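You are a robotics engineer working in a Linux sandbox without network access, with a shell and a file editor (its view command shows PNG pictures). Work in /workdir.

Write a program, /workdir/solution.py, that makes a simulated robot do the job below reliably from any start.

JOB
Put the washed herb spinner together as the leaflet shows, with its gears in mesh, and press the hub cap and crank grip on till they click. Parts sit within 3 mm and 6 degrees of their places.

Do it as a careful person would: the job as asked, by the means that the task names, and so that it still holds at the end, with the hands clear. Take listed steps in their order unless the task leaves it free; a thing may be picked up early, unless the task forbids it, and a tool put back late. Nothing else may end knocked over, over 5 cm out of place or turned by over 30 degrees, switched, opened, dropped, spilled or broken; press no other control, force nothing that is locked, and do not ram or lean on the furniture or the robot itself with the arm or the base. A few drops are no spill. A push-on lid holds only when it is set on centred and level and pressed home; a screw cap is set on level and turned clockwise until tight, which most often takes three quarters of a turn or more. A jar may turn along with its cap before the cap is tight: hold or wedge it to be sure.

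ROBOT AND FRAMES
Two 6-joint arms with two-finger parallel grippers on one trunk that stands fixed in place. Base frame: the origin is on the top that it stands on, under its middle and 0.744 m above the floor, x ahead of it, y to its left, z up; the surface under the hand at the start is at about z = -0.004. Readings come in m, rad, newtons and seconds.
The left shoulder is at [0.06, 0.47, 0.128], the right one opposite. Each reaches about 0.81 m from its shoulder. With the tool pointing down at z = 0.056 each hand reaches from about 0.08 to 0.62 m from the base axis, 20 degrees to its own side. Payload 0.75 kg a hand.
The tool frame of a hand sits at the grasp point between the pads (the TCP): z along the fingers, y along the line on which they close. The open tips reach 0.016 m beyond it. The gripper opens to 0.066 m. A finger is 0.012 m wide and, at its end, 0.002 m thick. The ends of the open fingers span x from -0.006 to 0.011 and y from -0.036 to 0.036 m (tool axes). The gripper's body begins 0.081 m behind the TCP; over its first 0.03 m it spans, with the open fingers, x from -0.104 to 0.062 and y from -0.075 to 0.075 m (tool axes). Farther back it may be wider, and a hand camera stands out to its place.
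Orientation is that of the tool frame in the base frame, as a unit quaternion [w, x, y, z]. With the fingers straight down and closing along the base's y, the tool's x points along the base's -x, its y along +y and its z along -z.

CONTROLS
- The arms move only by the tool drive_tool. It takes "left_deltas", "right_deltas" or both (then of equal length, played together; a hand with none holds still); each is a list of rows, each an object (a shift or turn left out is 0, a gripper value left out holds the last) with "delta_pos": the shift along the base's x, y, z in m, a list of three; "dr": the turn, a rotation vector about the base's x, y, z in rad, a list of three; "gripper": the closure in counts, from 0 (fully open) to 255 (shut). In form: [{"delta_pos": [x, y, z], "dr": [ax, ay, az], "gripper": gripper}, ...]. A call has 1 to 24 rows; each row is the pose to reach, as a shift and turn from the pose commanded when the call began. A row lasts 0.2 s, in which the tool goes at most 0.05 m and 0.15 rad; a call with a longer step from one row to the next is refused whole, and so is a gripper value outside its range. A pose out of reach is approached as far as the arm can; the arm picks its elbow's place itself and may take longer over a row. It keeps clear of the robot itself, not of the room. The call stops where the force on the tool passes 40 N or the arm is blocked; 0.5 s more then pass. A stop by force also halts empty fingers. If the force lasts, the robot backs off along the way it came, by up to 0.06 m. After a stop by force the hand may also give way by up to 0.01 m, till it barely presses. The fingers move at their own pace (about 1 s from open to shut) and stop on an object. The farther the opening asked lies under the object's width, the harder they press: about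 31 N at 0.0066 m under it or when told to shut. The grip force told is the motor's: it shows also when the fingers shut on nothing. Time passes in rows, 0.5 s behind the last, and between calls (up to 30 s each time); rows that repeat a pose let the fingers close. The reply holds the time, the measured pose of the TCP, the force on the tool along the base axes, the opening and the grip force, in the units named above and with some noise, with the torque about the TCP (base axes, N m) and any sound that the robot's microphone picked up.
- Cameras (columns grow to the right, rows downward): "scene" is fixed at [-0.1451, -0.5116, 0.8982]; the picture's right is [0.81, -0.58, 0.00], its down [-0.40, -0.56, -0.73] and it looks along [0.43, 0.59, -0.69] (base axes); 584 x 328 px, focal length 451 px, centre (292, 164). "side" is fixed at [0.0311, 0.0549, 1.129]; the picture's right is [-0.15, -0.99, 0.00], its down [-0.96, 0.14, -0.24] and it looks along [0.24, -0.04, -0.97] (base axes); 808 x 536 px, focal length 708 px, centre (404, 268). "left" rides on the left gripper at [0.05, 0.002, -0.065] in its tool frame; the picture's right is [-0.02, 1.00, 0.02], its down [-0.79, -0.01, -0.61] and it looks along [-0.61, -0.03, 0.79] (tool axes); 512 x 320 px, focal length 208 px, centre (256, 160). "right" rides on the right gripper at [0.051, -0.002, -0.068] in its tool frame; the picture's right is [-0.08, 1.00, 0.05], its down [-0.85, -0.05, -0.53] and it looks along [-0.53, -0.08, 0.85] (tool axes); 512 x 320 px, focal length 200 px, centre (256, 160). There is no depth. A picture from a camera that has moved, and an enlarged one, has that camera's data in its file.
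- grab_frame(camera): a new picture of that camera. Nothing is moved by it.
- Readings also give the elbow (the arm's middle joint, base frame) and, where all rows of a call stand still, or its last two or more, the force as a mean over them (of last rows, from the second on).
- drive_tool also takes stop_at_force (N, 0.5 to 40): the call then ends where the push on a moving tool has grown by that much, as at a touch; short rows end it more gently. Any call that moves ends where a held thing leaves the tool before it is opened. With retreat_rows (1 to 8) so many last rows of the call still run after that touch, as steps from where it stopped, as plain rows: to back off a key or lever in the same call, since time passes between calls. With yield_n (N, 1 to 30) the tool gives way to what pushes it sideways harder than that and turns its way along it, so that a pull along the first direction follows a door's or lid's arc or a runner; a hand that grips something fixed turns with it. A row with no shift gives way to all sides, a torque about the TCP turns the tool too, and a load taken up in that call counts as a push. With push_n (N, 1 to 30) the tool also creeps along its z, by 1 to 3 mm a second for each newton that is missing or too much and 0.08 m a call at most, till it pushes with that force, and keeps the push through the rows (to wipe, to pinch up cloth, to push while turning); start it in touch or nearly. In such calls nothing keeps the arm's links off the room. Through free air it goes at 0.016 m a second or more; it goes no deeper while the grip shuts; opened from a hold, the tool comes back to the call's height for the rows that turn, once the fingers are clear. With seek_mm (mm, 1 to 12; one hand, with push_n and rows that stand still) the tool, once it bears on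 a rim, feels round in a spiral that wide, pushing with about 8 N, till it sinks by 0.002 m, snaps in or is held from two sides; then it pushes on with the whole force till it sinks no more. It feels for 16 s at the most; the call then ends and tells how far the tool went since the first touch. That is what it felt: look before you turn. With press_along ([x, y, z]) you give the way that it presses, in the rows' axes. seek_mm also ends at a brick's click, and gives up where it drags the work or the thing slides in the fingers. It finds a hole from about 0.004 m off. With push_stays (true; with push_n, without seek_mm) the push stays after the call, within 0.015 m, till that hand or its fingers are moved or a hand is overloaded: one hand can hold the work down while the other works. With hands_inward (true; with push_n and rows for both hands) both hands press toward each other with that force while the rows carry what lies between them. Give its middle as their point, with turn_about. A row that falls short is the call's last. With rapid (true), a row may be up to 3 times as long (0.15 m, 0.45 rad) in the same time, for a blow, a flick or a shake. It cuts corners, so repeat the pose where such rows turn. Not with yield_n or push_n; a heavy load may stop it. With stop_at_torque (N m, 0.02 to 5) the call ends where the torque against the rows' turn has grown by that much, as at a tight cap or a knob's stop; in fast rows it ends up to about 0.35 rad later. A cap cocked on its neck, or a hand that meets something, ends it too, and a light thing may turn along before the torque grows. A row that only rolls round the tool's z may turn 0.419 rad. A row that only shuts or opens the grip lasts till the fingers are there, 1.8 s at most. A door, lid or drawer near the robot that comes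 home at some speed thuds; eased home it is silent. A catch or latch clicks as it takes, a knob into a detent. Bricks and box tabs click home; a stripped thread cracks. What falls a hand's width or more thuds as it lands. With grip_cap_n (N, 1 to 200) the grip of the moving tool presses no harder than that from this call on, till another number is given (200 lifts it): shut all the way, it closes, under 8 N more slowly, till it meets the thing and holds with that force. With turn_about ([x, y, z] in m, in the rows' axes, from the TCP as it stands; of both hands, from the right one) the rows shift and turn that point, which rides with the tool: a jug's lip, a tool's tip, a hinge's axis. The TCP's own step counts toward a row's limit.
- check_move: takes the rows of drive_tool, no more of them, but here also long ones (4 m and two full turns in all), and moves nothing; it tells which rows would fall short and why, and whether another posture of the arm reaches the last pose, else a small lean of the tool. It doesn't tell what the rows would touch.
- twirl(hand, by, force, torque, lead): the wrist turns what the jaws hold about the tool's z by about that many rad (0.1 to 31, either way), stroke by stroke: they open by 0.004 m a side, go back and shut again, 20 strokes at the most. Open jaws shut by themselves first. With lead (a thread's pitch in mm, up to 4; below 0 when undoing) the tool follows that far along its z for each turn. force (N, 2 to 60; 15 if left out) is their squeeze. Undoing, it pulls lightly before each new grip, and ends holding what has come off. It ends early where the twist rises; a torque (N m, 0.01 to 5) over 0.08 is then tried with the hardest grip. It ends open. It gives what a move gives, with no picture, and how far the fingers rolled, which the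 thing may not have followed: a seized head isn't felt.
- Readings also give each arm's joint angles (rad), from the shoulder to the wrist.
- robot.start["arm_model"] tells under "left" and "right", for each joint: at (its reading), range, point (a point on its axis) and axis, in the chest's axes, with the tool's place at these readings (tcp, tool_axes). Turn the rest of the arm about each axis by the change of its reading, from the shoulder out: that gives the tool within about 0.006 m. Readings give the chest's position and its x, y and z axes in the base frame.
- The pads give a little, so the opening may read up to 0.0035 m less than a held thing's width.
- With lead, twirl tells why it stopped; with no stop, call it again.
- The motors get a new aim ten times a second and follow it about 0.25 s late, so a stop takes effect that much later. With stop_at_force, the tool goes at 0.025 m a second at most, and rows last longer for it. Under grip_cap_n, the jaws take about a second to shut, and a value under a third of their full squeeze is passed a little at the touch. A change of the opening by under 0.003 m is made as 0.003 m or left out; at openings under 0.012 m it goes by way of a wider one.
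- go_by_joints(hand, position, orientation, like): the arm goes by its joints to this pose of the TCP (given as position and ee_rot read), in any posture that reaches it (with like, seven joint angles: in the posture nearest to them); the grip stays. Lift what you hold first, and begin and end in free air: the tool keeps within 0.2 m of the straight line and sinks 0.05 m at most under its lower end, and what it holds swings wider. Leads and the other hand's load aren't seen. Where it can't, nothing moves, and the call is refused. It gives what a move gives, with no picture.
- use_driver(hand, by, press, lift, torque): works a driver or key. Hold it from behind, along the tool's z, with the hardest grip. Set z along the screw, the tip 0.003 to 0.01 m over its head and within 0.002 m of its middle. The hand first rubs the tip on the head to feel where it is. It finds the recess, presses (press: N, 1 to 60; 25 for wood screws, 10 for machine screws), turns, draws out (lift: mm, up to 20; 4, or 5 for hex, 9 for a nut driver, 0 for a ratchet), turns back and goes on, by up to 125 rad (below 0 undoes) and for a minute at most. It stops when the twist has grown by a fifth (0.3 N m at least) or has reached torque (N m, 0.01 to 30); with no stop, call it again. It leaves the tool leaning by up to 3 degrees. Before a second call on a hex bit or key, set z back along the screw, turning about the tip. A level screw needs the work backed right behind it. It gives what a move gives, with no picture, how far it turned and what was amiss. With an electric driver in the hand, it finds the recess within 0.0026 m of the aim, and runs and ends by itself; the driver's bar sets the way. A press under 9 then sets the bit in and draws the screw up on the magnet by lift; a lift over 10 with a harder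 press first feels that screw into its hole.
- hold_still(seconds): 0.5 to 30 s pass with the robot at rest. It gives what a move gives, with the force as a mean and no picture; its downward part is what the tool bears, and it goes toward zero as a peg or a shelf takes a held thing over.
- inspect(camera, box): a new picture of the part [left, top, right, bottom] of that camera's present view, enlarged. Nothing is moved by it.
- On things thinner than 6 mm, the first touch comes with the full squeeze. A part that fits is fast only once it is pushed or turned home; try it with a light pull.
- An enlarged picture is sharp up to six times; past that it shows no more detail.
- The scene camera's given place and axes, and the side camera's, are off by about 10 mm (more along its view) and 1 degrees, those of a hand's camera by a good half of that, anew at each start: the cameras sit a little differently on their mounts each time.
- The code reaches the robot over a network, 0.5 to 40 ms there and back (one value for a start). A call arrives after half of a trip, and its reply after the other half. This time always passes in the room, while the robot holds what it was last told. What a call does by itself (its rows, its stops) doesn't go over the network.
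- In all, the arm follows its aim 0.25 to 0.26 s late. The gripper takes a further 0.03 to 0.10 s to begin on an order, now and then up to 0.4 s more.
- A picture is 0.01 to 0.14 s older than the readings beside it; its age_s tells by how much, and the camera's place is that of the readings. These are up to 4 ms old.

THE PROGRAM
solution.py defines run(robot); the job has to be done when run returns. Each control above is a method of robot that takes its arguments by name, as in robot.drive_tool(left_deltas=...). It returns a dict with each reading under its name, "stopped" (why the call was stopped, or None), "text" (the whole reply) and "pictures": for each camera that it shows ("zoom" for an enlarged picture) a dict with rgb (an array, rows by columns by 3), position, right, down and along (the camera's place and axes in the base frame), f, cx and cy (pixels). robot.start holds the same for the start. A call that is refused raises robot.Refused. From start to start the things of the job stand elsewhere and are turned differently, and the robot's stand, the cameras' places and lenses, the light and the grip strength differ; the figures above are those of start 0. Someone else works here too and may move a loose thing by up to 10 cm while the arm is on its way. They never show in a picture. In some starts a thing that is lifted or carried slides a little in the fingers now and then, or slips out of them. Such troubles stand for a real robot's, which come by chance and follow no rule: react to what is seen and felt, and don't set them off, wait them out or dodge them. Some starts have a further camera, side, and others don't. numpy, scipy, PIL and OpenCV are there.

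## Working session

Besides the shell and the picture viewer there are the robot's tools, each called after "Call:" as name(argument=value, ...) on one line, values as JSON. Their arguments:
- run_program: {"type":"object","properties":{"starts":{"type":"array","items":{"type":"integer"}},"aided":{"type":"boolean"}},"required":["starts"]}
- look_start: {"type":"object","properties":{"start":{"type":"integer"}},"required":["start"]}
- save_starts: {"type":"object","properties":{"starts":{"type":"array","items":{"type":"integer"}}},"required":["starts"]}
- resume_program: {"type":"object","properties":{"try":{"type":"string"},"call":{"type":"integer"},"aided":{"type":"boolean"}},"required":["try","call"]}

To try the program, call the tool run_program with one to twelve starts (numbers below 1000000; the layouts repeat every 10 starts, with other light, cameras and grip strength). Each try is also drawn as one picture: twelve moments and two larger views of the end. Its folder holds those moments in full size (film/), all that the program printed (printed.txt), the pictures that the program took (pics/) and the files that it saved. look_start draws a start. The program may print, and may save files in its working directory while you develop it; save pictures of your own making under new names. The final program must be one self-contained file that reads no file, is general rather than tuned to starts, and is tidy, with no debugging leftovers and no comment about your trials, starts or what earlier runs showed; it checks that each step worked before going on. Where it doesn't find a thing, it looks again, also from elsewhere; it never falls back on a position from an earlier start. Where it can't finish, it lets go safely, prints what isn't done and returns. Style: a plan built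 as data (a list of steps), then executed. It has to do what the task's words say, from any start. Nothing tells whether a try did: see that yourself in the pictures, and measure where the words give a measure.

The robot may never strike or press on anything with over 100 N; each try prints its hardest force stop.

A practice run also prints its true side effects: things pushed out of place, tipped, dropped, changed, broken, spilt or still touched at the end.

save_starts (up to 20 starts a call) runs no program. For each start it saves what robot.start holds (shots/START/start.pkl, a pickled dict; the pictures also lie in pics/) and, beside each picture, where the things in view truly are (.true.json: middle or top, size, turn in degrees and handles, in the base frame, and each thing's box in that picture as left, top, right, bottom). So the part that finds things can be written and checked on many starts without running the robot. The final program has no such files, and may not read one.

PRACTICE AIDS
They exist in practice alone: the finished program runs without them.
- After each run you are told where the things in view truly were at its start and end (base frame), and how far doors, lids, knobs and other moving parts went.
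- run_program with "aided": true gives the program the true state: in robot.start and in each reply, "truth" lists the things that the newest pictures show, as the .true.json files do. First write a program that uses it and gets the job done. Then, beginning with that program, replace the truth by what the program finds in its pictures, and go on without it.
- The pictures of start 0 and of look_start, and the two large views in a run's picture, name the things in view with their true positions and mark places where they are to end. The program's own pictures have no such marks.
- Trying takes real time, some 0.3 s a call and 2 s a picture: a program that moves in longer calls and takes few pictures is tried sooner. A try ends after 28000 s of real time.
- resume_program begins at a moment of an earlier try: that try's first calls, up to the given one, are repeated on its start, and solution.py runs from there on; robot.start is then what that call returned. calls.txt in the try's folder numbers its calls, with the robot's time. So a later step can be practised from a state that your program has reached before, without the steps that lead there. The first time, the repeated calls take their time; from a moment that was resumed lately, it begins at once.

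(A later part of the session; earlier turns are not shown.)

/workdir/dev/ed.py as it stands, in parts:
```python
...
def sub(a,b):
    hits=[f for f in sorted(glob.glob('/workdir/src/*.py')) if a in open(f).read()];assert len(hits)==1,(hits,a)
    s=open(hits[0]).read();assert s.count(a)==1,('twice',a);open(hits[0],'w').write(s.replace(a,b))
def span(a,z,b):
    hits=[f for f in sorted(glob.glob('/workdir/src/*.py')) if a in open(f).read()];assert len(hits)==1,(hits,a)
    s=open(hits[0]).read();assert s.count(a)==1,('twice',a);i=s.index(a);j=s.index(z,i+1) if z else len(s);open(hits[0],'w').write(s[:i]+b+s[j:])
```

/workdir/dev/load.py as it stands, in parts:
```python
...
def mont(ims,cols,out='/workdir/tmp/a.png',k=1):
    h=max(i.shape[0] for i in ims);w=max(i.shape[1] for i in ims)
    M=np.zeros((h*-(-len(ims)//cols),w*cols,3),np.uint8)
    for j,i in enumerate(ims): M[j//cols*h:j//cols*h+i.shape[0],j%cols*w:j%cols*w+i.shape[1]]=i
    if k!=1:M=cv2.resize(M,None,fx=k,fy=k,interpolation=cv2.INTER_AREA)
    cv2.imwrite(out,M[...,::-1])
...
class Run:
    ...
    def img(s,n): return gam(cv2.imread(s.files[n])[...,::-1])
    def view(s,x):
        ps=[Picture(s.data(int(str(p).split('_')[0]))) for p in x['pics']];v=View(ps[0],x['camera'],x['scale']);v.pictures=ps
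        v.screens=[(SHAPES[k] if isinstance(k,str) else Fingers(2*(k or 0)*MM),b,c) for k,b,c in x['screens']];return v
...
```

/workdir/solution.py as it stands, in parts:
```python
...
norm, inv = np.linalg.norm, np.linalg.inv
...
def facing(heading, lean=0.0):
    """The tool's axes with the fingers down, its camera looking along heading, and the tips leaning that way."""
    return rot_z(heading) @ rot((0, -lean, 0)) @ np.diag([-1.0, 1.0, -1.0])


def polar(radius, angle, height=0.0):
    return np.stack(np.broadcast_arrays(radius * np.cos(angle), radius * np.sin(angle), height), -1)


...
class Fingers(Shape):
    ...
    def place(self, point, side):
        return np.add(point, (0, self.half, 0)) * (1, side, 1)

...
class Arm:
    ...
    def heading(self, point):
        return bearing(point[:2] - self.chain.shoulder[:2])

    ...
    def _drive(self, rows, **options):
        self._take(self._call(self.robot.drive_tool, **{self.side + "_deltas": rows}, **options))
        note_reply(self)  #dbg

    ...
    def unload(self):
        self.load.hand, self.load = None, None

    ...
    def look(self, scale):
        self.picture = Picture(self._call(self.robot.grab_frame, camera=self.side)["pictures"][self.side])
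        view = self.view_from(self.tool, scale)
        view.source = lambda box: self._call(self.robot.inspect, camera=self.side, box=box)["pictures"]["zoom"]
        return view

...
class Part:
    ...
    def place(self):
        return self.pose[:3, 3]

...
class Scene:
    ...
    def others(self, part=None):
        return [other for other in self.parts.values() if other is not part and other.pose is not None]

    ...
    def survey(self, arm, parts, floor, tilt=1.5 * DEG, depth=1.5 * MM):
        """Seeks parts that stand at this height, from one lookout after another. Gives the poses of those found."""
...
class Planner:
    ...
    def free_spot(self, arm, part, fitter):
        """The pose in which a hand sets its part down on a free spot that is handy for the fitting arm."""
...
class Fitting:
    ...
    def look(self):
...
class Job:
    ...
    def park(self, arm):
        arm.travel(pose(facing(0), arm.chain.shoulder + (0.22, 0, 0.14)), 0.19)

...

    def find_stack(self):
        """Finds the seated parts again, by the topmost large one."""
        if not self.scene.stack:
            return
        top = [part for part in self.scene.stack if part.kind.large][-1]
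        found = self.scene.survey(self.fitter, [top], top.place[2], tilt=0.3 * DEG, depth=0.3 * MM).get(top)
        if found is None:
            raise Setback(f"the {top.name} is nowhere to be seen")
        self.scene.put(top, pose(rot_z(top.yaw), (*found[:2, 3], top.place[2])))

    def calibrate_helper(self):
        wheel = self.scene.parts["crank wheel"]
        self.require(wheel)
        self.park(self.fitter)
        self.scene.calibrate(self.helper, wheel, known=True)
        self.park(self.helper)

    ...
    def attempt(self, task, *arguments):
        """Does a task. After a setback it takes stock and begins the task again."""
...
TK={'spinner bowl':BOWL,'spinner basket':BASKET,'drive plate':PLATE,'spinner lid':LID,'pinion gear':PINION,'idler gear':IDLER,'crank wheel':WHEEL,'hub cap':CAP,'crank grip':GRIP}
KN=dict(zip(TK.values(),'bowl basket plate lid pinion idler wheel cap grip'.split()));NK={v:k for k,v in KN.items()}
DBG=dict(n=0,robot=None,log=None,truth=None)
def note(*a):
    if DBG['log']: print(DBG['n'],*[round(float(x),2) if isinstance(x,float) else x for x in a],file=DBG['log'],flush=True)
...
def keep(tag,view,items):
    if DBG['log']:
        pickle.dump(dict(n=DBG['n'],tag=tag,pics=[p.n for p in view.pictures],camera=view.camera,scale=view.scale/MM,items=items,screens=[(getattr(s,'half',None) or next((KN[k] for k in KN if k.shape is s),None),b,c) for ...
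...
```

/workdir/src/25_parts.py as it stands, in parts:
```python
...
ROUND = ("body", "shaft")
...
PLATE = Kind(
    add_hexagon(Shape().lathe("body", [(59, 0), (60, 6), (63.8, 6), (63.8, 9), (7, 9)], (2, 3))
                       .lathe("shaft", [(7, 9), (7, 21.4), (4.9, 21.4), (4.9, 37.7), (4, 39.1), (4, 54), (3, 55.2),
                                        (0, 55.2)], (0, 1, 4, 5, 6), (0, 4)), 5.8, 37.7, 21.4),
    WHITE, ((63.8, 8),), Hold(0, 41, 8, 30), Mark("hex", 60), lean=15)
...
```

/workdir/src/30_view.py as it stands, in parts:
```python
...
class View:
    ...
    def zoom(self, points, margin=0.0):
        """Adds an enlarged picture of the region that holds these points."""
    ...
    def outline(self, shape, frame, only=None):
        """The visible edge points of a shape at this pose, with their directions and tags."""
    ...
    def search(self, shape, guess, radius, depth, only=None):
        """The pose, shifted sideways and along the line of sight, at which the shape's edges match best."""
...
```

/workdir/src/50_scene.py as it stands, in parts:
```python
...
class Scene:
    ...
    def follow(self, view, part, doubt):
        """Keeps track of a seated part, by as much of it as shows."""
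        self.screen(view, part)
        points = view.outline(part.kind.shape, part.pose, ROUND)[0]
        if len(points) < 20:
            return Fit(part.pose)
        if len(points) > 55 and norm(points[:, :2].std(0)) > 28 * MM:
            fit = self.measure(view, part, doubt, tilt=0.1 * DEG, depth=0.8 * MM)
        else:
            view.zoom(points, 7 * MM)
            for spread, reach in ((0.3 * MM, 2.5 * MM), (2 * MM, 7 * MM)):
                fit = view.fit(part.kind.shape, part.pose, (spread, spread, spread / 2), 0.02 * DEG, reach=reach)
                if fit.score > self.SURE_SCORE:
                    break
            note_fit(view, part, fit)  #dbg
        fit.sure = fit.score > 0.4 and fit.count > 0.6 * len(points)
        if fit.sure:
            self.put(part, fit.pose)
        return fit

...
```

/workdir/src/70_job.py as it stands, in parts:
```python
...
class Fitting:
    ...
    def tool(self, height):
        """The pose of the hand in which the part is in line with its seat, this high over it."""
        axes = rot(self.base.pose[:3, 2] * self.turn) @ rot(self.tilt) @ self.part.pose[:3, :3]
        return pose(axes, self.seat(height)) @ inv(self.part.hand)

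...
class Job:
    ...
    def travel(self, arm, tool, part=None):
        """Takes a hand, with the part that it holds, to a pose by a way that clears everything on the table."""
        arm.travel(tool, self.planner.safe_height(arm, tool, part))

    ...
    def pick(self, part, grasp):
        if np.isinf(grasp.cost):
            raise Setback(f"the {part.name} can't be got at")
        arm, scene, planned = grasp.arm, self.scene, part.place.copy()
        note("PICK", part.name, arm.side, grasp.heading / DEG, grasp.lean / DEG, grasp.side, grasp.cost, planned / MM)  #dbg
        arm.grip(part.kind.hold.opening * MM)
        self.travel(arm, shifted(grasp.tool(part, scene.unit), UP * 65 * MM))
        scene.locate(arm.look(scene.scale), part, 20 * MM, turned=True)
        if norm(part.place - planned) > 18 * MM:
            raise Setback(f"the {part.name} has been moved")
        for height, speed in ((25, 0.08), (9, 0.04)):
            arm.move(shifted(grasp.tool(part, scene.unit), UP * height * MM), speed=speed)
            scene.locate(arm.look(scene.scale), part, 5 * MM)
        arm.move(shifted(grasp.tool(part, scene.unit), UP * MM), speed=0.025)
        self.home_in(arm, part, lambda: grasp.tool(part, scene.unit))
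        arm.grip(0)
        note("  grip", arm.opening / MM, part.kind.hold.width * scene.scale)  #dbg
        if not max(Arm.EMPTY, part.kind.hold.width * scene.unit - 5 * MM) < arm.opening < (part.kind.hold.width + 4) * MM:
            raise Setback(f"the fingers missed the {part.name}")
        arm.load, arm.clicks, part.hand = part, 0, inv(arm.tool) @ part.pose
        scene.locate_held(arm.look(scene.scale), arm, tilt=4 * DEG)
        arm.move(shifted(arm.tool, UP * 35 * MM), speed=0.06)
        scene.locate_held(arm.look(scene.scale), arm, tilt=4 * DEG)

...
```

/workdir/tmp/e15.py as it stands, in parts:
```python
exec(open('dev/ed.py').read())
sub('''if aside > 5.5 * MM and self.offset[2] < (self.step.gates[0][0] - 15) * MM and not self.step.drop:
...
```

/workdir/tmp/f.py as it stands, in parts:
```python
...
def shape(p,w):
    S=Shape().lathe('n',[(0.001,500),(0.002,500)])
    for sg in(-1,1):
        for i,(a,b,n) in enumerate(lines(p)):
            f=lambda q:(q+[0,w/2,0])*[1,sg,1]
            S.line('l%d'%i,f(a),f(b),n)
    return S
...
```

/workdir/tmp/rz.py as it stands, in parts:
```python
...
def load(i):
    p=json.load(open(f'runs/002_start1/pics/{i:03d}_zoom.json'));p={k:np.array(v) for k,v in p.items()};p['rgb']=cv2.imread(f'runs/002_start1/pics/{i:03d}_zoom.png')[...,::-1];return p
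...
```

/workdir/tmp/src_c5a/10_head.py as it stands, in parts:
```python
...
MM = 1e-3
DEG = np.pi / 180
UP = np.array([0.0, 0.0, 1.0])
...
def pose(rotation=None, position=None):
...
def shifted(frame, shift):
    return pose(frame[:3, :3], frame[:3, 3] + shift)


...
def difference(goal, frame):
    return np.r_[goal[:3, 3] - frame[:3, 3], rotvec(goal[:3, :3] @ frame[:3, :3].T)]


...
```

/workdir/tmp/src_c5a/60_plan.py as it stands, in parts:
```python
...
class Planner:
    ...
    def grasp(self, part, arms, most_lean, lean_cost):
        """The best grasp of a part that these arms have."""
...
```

```bash
cd /workdir && cp -r src tmp/src_c6a && cat dev/ed.py && python - <<'E'
exec(open('dev/ed.py').read())
sub('''        self.travel(arm, shifted(grasp.tool(part, scene.unit), UP * 65 * MM))
''','''        self.travel(arm, shifted(grasp.tool(part, scene.unit), UP * 25 * MM) @ pose(None, -UP * 40 * MM))
''')
sub('''            view.zoom(points, 7 * MM)
            for spread, reach in ((0.3 * MM, 2.5 * MM), (2 * MM, 7 * MM)):
                fit = view.fit(part.kind.shape, part.pose, (spread, spread, spread / 2), 0.02 * DEG, reach=reach)
                if fit.score > self.SURE_SCORE:
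                    break
''','''            view.zoom(points, max(doubt, 7 * MM))
            for spread, reach in ((0.3 * MM, 2.5 * MM), (2 * MM, 7 * MM)):
                fit = view.fit(shape, part.pose, (spread, spread, spread / 2), 0.02 * DEG, reach=reach)
                if fit.score > self.SURE_SCORE:
                    break
            if fit.score < self.SURE_SCORE and len(points) > 70 and doubt > 7 * MM:
                start = view.search(shape, part.pose, doubt, MM)
                fit = max(fit, view.fit(shape, start, MM, 0.02 * DEG), key=lambda each: each.score)
''')
sub('''        points = view.outline(part.kind.shape, part.pose, ROUND)[0]
        if len(points) < 20:''','''        shape = part.kind.shape
        points = view.outline(shape, part.pose, ROUND)[0]
        if len(points) < 20:''')
E
python - <<'E'
exec(open('/workdir/dev/load.py').read())
r=Run('024_start74')
x=[x for x in r.views if x['n']==363][-1]
v=r.view(x);T=x['items'][0][1];S=PLATE.shape
print(len(v.outline(S,T,ROUND)[0]))
st=v.search(S,T,10*MM,MM);f=v.fit(S,st,MM,.02*DEG);print(difference(st,T)*U,f.score,f.count,difference(f.pose,T)*U,f.scores)
E
```

```text
import glob
def sub(a,b):
    hits=[f for f in sorted(glob.glob('/workdir/src/*.py')) if a in open(f).read()];assert len(hits)==1,(hits,a)
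    s=open(hits[0]).read();assert s.count(a)==1,('twice',a);open(hits[0],'w').write(s.replace(a,b))
def span(a,z,b):
    hits=[f for f in sorted(glob.glob('/workdir/src/*.py')) if a in open(f).read()];assert len(hits)==1,(hits,a)
    s=open(hits[0]).read();assert s.count(a)==1,('twice',a);i=s.index(a);j=s.index(z,i+1) if z else len(s);open(hits[0],'w').write(s[:i]+b+s[j:])
124
[ 4.21 -4.99 -0.3   0.    0.    0.  ] 0.584535740957928 202 [ 4.01 -4.81 -0.15 -0.01  0.01 -0.  ] {'hex': 0.5334535201419307, 'shaft': 0.6087718311261018}
```

```bash
cd /workdir && cat build.py && python - <<'E'
exec(open('dev/ed.py').read())
span('''    def find_stack(self):''','''    def calibrate_helper''','''    def find_stack(self):
        """Finds the stack again, by the topmost large part that lies on it."""
        scene = self.scene
        pile = [part for part in scene.others() if part.seated or part.hand is None and part.place[2] > scene.table + 0.04]
        for top in [part for part in pile if part.kind.large][-1:]:
            for found in scene.survey(self.fitter, [top], top.place[2], tilt=0.3 * DEG, depth=0.3 * MM).values():
                shift = (found[:3, 3] - top.place) * (1, 1, 0)
                for part in pile:
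                    part.pose = shifted(part.pose, shift)

''')
E
cat > dev/drop.py <<'E'
def prelude(job):
    arm,scene=job.fitter,job.scene
    for name in ['pinion','idler 1','idler 2','idler 3','hub cap','crank grip']:
        part=scene.parts[name]
        try:
            job.attempt(job.fetch,part)
            tool=job.planner.free_spot(arm,part,arm)
            job.travel(arm,shifted(tool,UP*0.13),part)
            arm._drive([{'gripper':0,'delta_pos':[0,0.01*k,0]} for k in (1,2,3,2,1,0)])
            arm.unload();part.pose=tool@inv(arm.tool)@part.pose
        except Setback as s: note('PRELUDE',s)
    job.park(arm)
    DBG['robot'].grab_frame(camera='scene')
    for t in DBG['truth']:
        if t['name'] in TK and not TK[t['name']].large: note('FELL',t)
def survey_only(job):
    arm,scene=job.fitter,job.scene
    ts=[t for t in DBG['truth'] if t['name'] in TK and not TK[t['name']].large]
    for t in ts:
        c=np.array(t['centre']);k=TK[t['name']]
        for z,back,h in ((0.25,0.1,-np.pi/2),(0.14,0,None)):
            h=arm.heading(c) if h is None else h
            try: arm.travel(pose(facing(h),c*(1,1,0)+UP*z-polar(back,h)),0.16)
            except Setback: pass
            v=arm.look(scene.scale);v.zoom(c,25*MM);keep('fell',v,[(KN[k],pose(None,(*c[:2],scene.table)))]);note('VIEW',KN[k],t.get('tilt'))
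def _jr(self):
    for task in (self.clear_hands, self.find_bowl, self.find_parts, self.calibrate_helper): self.attempt(task)
    prelude(self);survey_only(self)
Job.run=_jr
E
python build.py && cat dev/drop.py >> solution.py
```

```text
import glob,sys
args=sys.argv[1:]
text=''.join(open(f).read() for f in sorted(glob.glob('/workdir/src/*.py')))
if 'final' in args: text=''.join(l for l in text.splitlines(True) if not l.rstrip().endswith('#dbg')).rstrip()+'\n'
else: text+=''.join(open(f'/workdir/dev/{f}.py').read() for f in ['hook']+args)
compile(text,'solution.py','exec');open('/workdir/solution.py','w').write(text)
```

Call:
run_program(starts=[71,72,73,75], aided=true)

```text
start 71: the program ran to its end; ended at 319 s after 363 calls; force stops 0; side effects: none; picture: runs/025_start71/film.png
truly, at the start (base frame, m): spinner bowl middle [0.424, 0.183, 0.036], turned -88.0 degrees; spinner basket middle [0.486, 0.329, 0.026], turned -93.0 degrees; drive plate middle [0.259, 0.361, 0.023], turned -89.0 degrees; spinner lid middle [0.442, -0.026, 0.009], turned -67.0 degrees; pinion gear middle [0.239, 0.217, 0.005], turned -39.0 degrees; idler gear middle [0.301, 0.171, 0.005], turned -76.0 degrees; idler gear middle [0.378, -0.137, 0.005], turned -70.0 degrees; idler gear middle [0.328, -0.107, 0.005], turned -89.0 degrees; crank wheel middle [0.292, 0.002, 0.017], turned -125.0 degrees; hub cap middle [0.2, 0.08, 0.003], turned 124.0 degrees; crank grip middle [0.421, 0.446, 0.009], turned 71.0 degrees; filter base middle [0.387, -0.556, 0.02], turned -89.0 degrees; resin cartridge middle [0.375, -0.335, 0.042], turned -136.0 degrees; sediment cartridge middle [0.494, -0.339, 0.042], turned -140.0 degrees; carbon cartridge middle [0.286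, -0.332, 0.042], turned -43.0 degrees; seal ring middle [0.234, -0.462, 0.011], turned -109.0 degrees
truly, at the end (base frame, m): spinner bowl middle [0.424, 0.183, 0.036], turned -88.0 degrees; spinner basket middle [0.486, 0.329, 0.026], turned -93.0 degrees; drive plate middle [0.259, 0.361, 0.023], turned -89.0 degrees; spinner lid middle [0.442, -0.026, 0.009], turned -67.0 degrees; pinion gear middle [0.218, 0.202, 0.005], turned -28.0 degrees; idler gear middle [0.275, 0.152, 0.005], turned -117.0 degrees; idler gear middle [0.16, 0.141, 0.004], turned 145.0 degrees; idler gear middle [0.169, 0.016, 0.004], turned 61.0 degrees; crank wheel middle [0.292, 0.002, 0.017], turned -125.0 degrees; hub cap middle [0.137, 0.065, 0.002], turned 90.0 degrees; crank grip middle [0.345, 0.253, 0.006], turned -6.0 degrees; seal ring middle [0.234, -0.462, 0.011], turned -109.0 degrees; carbon cartridge middle [0.286, -0.332, 0.042], turned -43.0 degrees; seal ring middle [0.205, -0.547, 0.011], turned -109.0 degrees; resin cartridge middle [0.375, -0.335, 0.042], turned -136.0 degrees; seal rest middle [0.205, -0.547, 0.002], turned -109.0 degrees

start 72: the program ran to its end; ended at 310 s after 342 calls; force stops 0; side effects: none; picture: runs/025_start72/film.png
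truly, at the start (base frame, m): spinner bowl middle [0.449, 0.158, 0.039], turned -63.0 degrees; spinner basket middle [0.477, 0.378, 0.029], turned -102.0 degrees; drive plate middle [0.315, 0.378, 0.026], turned -80.0 degrees; spinner lid middle [0.483, -0.02, 0.012], turned -83.0 degrees; pinion gear middle [0.245, 0.233, 0.008], turned -87.0 degrees; idler gear middle [0.308, 0.491, 0.008], turned -116.0 degrees; idler gear middle [0.318, 0.15, 0.008], turned -108.0 degrees; idler gear middle [0.304, 0.071, 0.008], turned -82.0 degrees; crank wheel middle [0.289, -0.04, 0.02], turned -61.0 degrees; hub cap middle [0.424, -0.161, 0.006], turned 73.0 degrees; crank grip middle [0.294, -0.113, 0.013], turned 60.0 degrees; filter housing middle [0.366, -0.208, 0.06], turned 66.0 degrees; filter housing middle [0.293, -0.251, 0.06], turned 112.0 degrees; filter housing middle [0.515, -0.241, 0.06], turned 31.0 degrees; resin cartridge middle [0.352, -0.331, 0.045], turned -121.0 degrees; sediment cartridge middle [0.451, -0.361, 0.045], turned -60.0 degrees
truly, at the end (base frame, m):

start 73: the program ran to its end; ended at 264 s after 301 calls; force stops 0; side effects: none; picture: runs/025_start73/film.png
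truly, at the start (base frame, m): spinner bowl middle [0.367, 0.237, 0.038], turned -86.0 degrees; spinner basket middle [0.438, 0.434, 0.029], turned -74.0 degrees; drive plate middle [0.286, 0.413, 0.026], turned -70.0 degrees; spinner lid middle [0.455, 0.041, 0.012], turned -91.0 degrees; pinion gear middle [0.365, -0.064, 0.008], turned -120.0 degrees; idler gear middle [0.206, 0.243, 0.008], turned -44.0 degrees; idler gear middle [0.261, 0.194, 0.008], turned -91.0 degrees; idler gear middle [0.348, 0.533, 0.008], turned -116.0 degrees; crank wheel middle [0.318, 0.027, 0.02], turned -77.0 degrees; hub cap middle [0.218, -0.023, 0.006], turned 99.0 degrees; crank grip middle [0.214, 0.147, 0.013], turned 138.0 degrees; seal ring middle [0.301, -0.459, 0.015], turned -90.0 degrees; carbon cartridge middle [0.345, -0.331, 0.045], turned -83.0 degrees; filter base middle [0.483, -0.537, 0.022], turned -107.0 degrees; seal rest middle [0.3, -0.558, 0.006], turned -90.0 degrees; resin cartridge middle [0.418, -0.291, 0.045], turned -66.0 degrees
truly, at the end (base frame, m): spinner bowl middle [0.367, 0.237, 0.038], turned -86.0 degrees; spinner basket middle [0.438, 0.434, 0.029], turned -74.0 degrees; drive plate middle [0.286, 0.413, 0.026], turned -70.0 degrees; spinner lid middle [0.455, 0.041, 0.012], turned -91.0 degrees; pinion gear middle [0.128, 0.056, 0.007], turned 61.0 degrees; idler gear middle [0.193, 0.245, 0.008], turned -53.0 degrees; idler gear middle [0.163, 0.218, 0.01], turned -175.0 degrees; idler gear middle [0.171, 0.331, 0.007], turned -135.0 degrees; crank wheel middle [0.318, 0.027, 0.02], turned -77.0 degrees; hub cap middle [0.234, 0.085, 0.006], turned 33.0 degrees; crank grip middle [0.304, 0.172, 0.013], turned 87.0 degrees; seal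 ring middle [0.301, -0.459, 0.015], turned -90.0 degrees; seal ring middle [0.3, -0.558, 0.015], turned -90.0 degrees; carbon cartridge middle [0.345, -0.331, 0.045], turned -83.0 degrees; seal rest middle [0.3, -0.558, 0.006], turned -90.0 degrees; seal ring middle [0.326, -0.625, 0.01], turned -85.0 degrees

start 75: the program ran to its end; ended at 293 s after 369 calls; force stops 0; side effects: none; picture: runs/025_start75/film.png
truly, at the start (base frame, m): spinner bowl middle [0.388, 0.118, 0.032], turned -100.0 degrees; spinner basket middle [0.529, 0.311, 0.022], turned -99.0 degrees; drive plate middle [0.358, 0.325, 0.019], turned -75.0 degrees; spinner lid middle [0.477, -0.038, 0.005], turned -74.0 degrees; pinion gear middle [0.49, 0.4, 0.001], turned -95.0 degrees; idler gear middle [0.322, -0.096, 0.001], turned -98.0 degrees; idler gear middle [0.24, 0.145, 0.001], turned -96.0 degrees; idler gear middle [0.226, 0.078, 0.001], turned -133.0 degrees; crank wheel middle [0.25, -0.042, 0.013], turned -92.0 degrees; hub cap middle [0.234, 0.248, -0.002], turned 80.0 degrees; crank grip middle [0.158, -0.138, 0.005], turned 112.0 degrees; sediment cartridge middle [0.421, -0.381, 0.038], turned -59.0 degrees; resin cartridge middle [0.352, -0.379, 0.038], turned -83.0 degrees; carbon cartridge middle [0.272, -0.392, 0.038], turned -42.0 degrees; filter base middle [0.4, -0.58, 0.016], turned -119.0 degrees; filter housing middle [0.485, -0.303, 0.053], turned 122.0 degrees
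truly, at the end (base frame, m):
```

```bash
cd /workdir; for s in 71 72 73 75; do grep -E 'PRELUDE|VIEW' runs/025_start$s/log.txt | cut -c1-80 | tr '\n' ';'; echo; done; grep FELL runs/025_start73/log.txt | head -2 | cut -c1-400; python - <<'E'
exec(open('/workdir/dev/load.py').read())
ims=[]
for s in (71,72,73,75):
    r=Run(f'025_start{s}')
    xs=[x for x in r.views if x['tag']=='fell'][1::2]
    for x in xs:
        I=r.img(x['pics'][-1]);h,w=I.shape[:2];I=np.ascontiguousarray(cv2.resize(I[:,(w-h)//2:(w+h)//2],(200,200),interpolation=cv2.INTER_AREA));cv2.putText(I,f"{s}:{x['n']}",(3,14),0,0.5,(0,255,255));ims.append(I)
mont(ims,6)
E
```

```text
330 VIEW pinion 0;333 VIEW pinion 0;336 VIEW idler 0;339 VIEW idler 0;342 VIEW idler 0;345 VIEW idler 0;348 VIEW idler 0;351 VIEW idler 0;354 VIEW cap 180;357 VIEW cap 180;360 VIEW grip 90;363 VIEW grip 90;
309 VIEW pinion 0;312 VIEW pinion 0;315 VIEW idler 0;318 VIEW idler 0;321 VIEW idler 0;324 VIEW idler 0;327 VIEW idler 0;330 VIEW idler 0;333 VIEW cap 0;336 VIEW cap 0;339 VIEW grip 0;342 VIEW grip 0;
268 VIEW pinion 0;271 VIEW pinion 0;274 VIEW idler 1;277 VIEW idler 1;280 VIEW idler 138;283 VIEW idler 138;286 VIEW idler 0;289 VIEW idler 0;292 VIEW cap 0;295 VIEW cap 0;298 VIEW grip 180;301 VIEW grip 180;
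336 VIEW pinion 0;339 VIEW pinion 0;342 VIEW idler 0;345 VIEW idler 0;348 VIEW idler 90;351 VIEW idler 90;354 VIEW idler 0;357 VIEW idler 0;360 VIEW cap 0;363 VIEW cap 0;366 VIEW grip 0;369 VIEW grip 0;
265 FELL {'name': 'pinion gear', 'centre': [0.128, 0.056, 0.007], 'size': [0.026, 0.026, 0.017], 'yaw': 61.0, 'tilt': 0, 'foot_top_z': [-0.001, 0.016]}
265 FELL {'name': 'idler gear', 'centre': [0.193, 0.245, 0.008], 'size': [0.032, 0.032, 0.017], 'yaw': -53.0, 'tilt': 1, 'foot_top_z': [-0.001, 0.017]}
```

View /workdir/tmp/a.png

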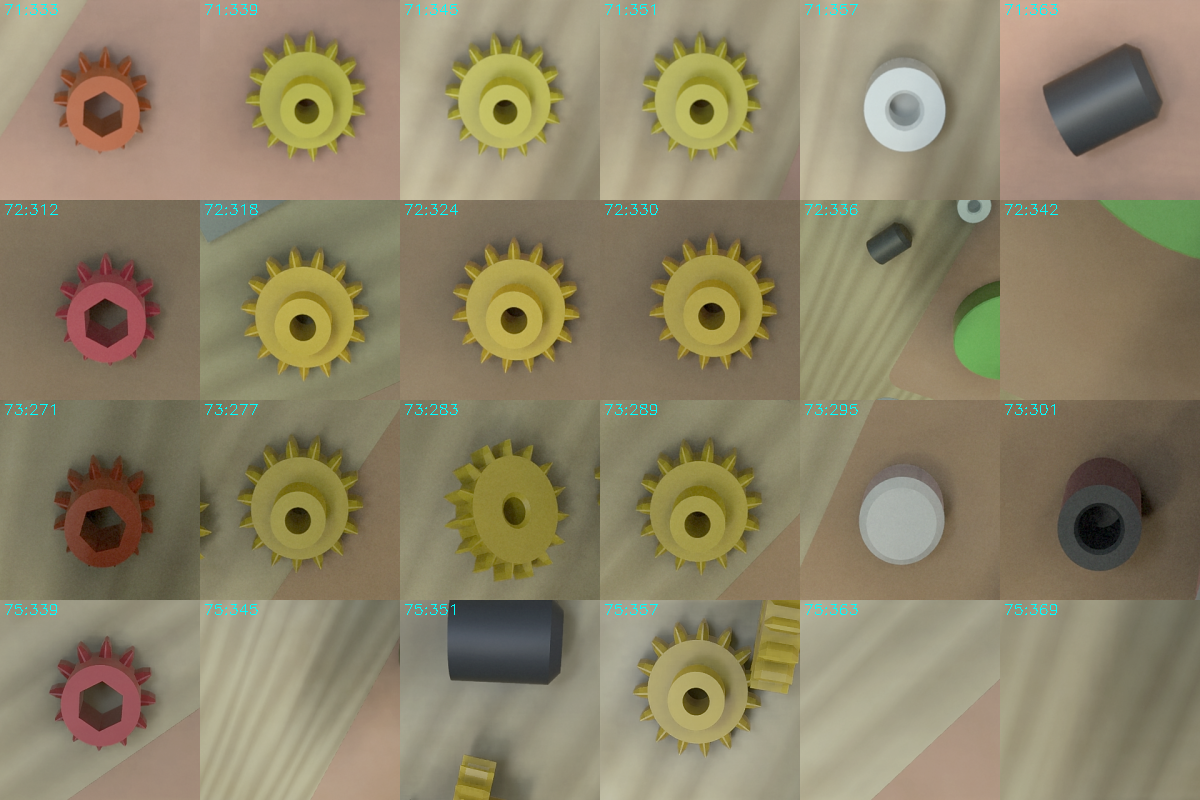

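```bash
cd /workdir && python build.py
```

```text
(no output)
```

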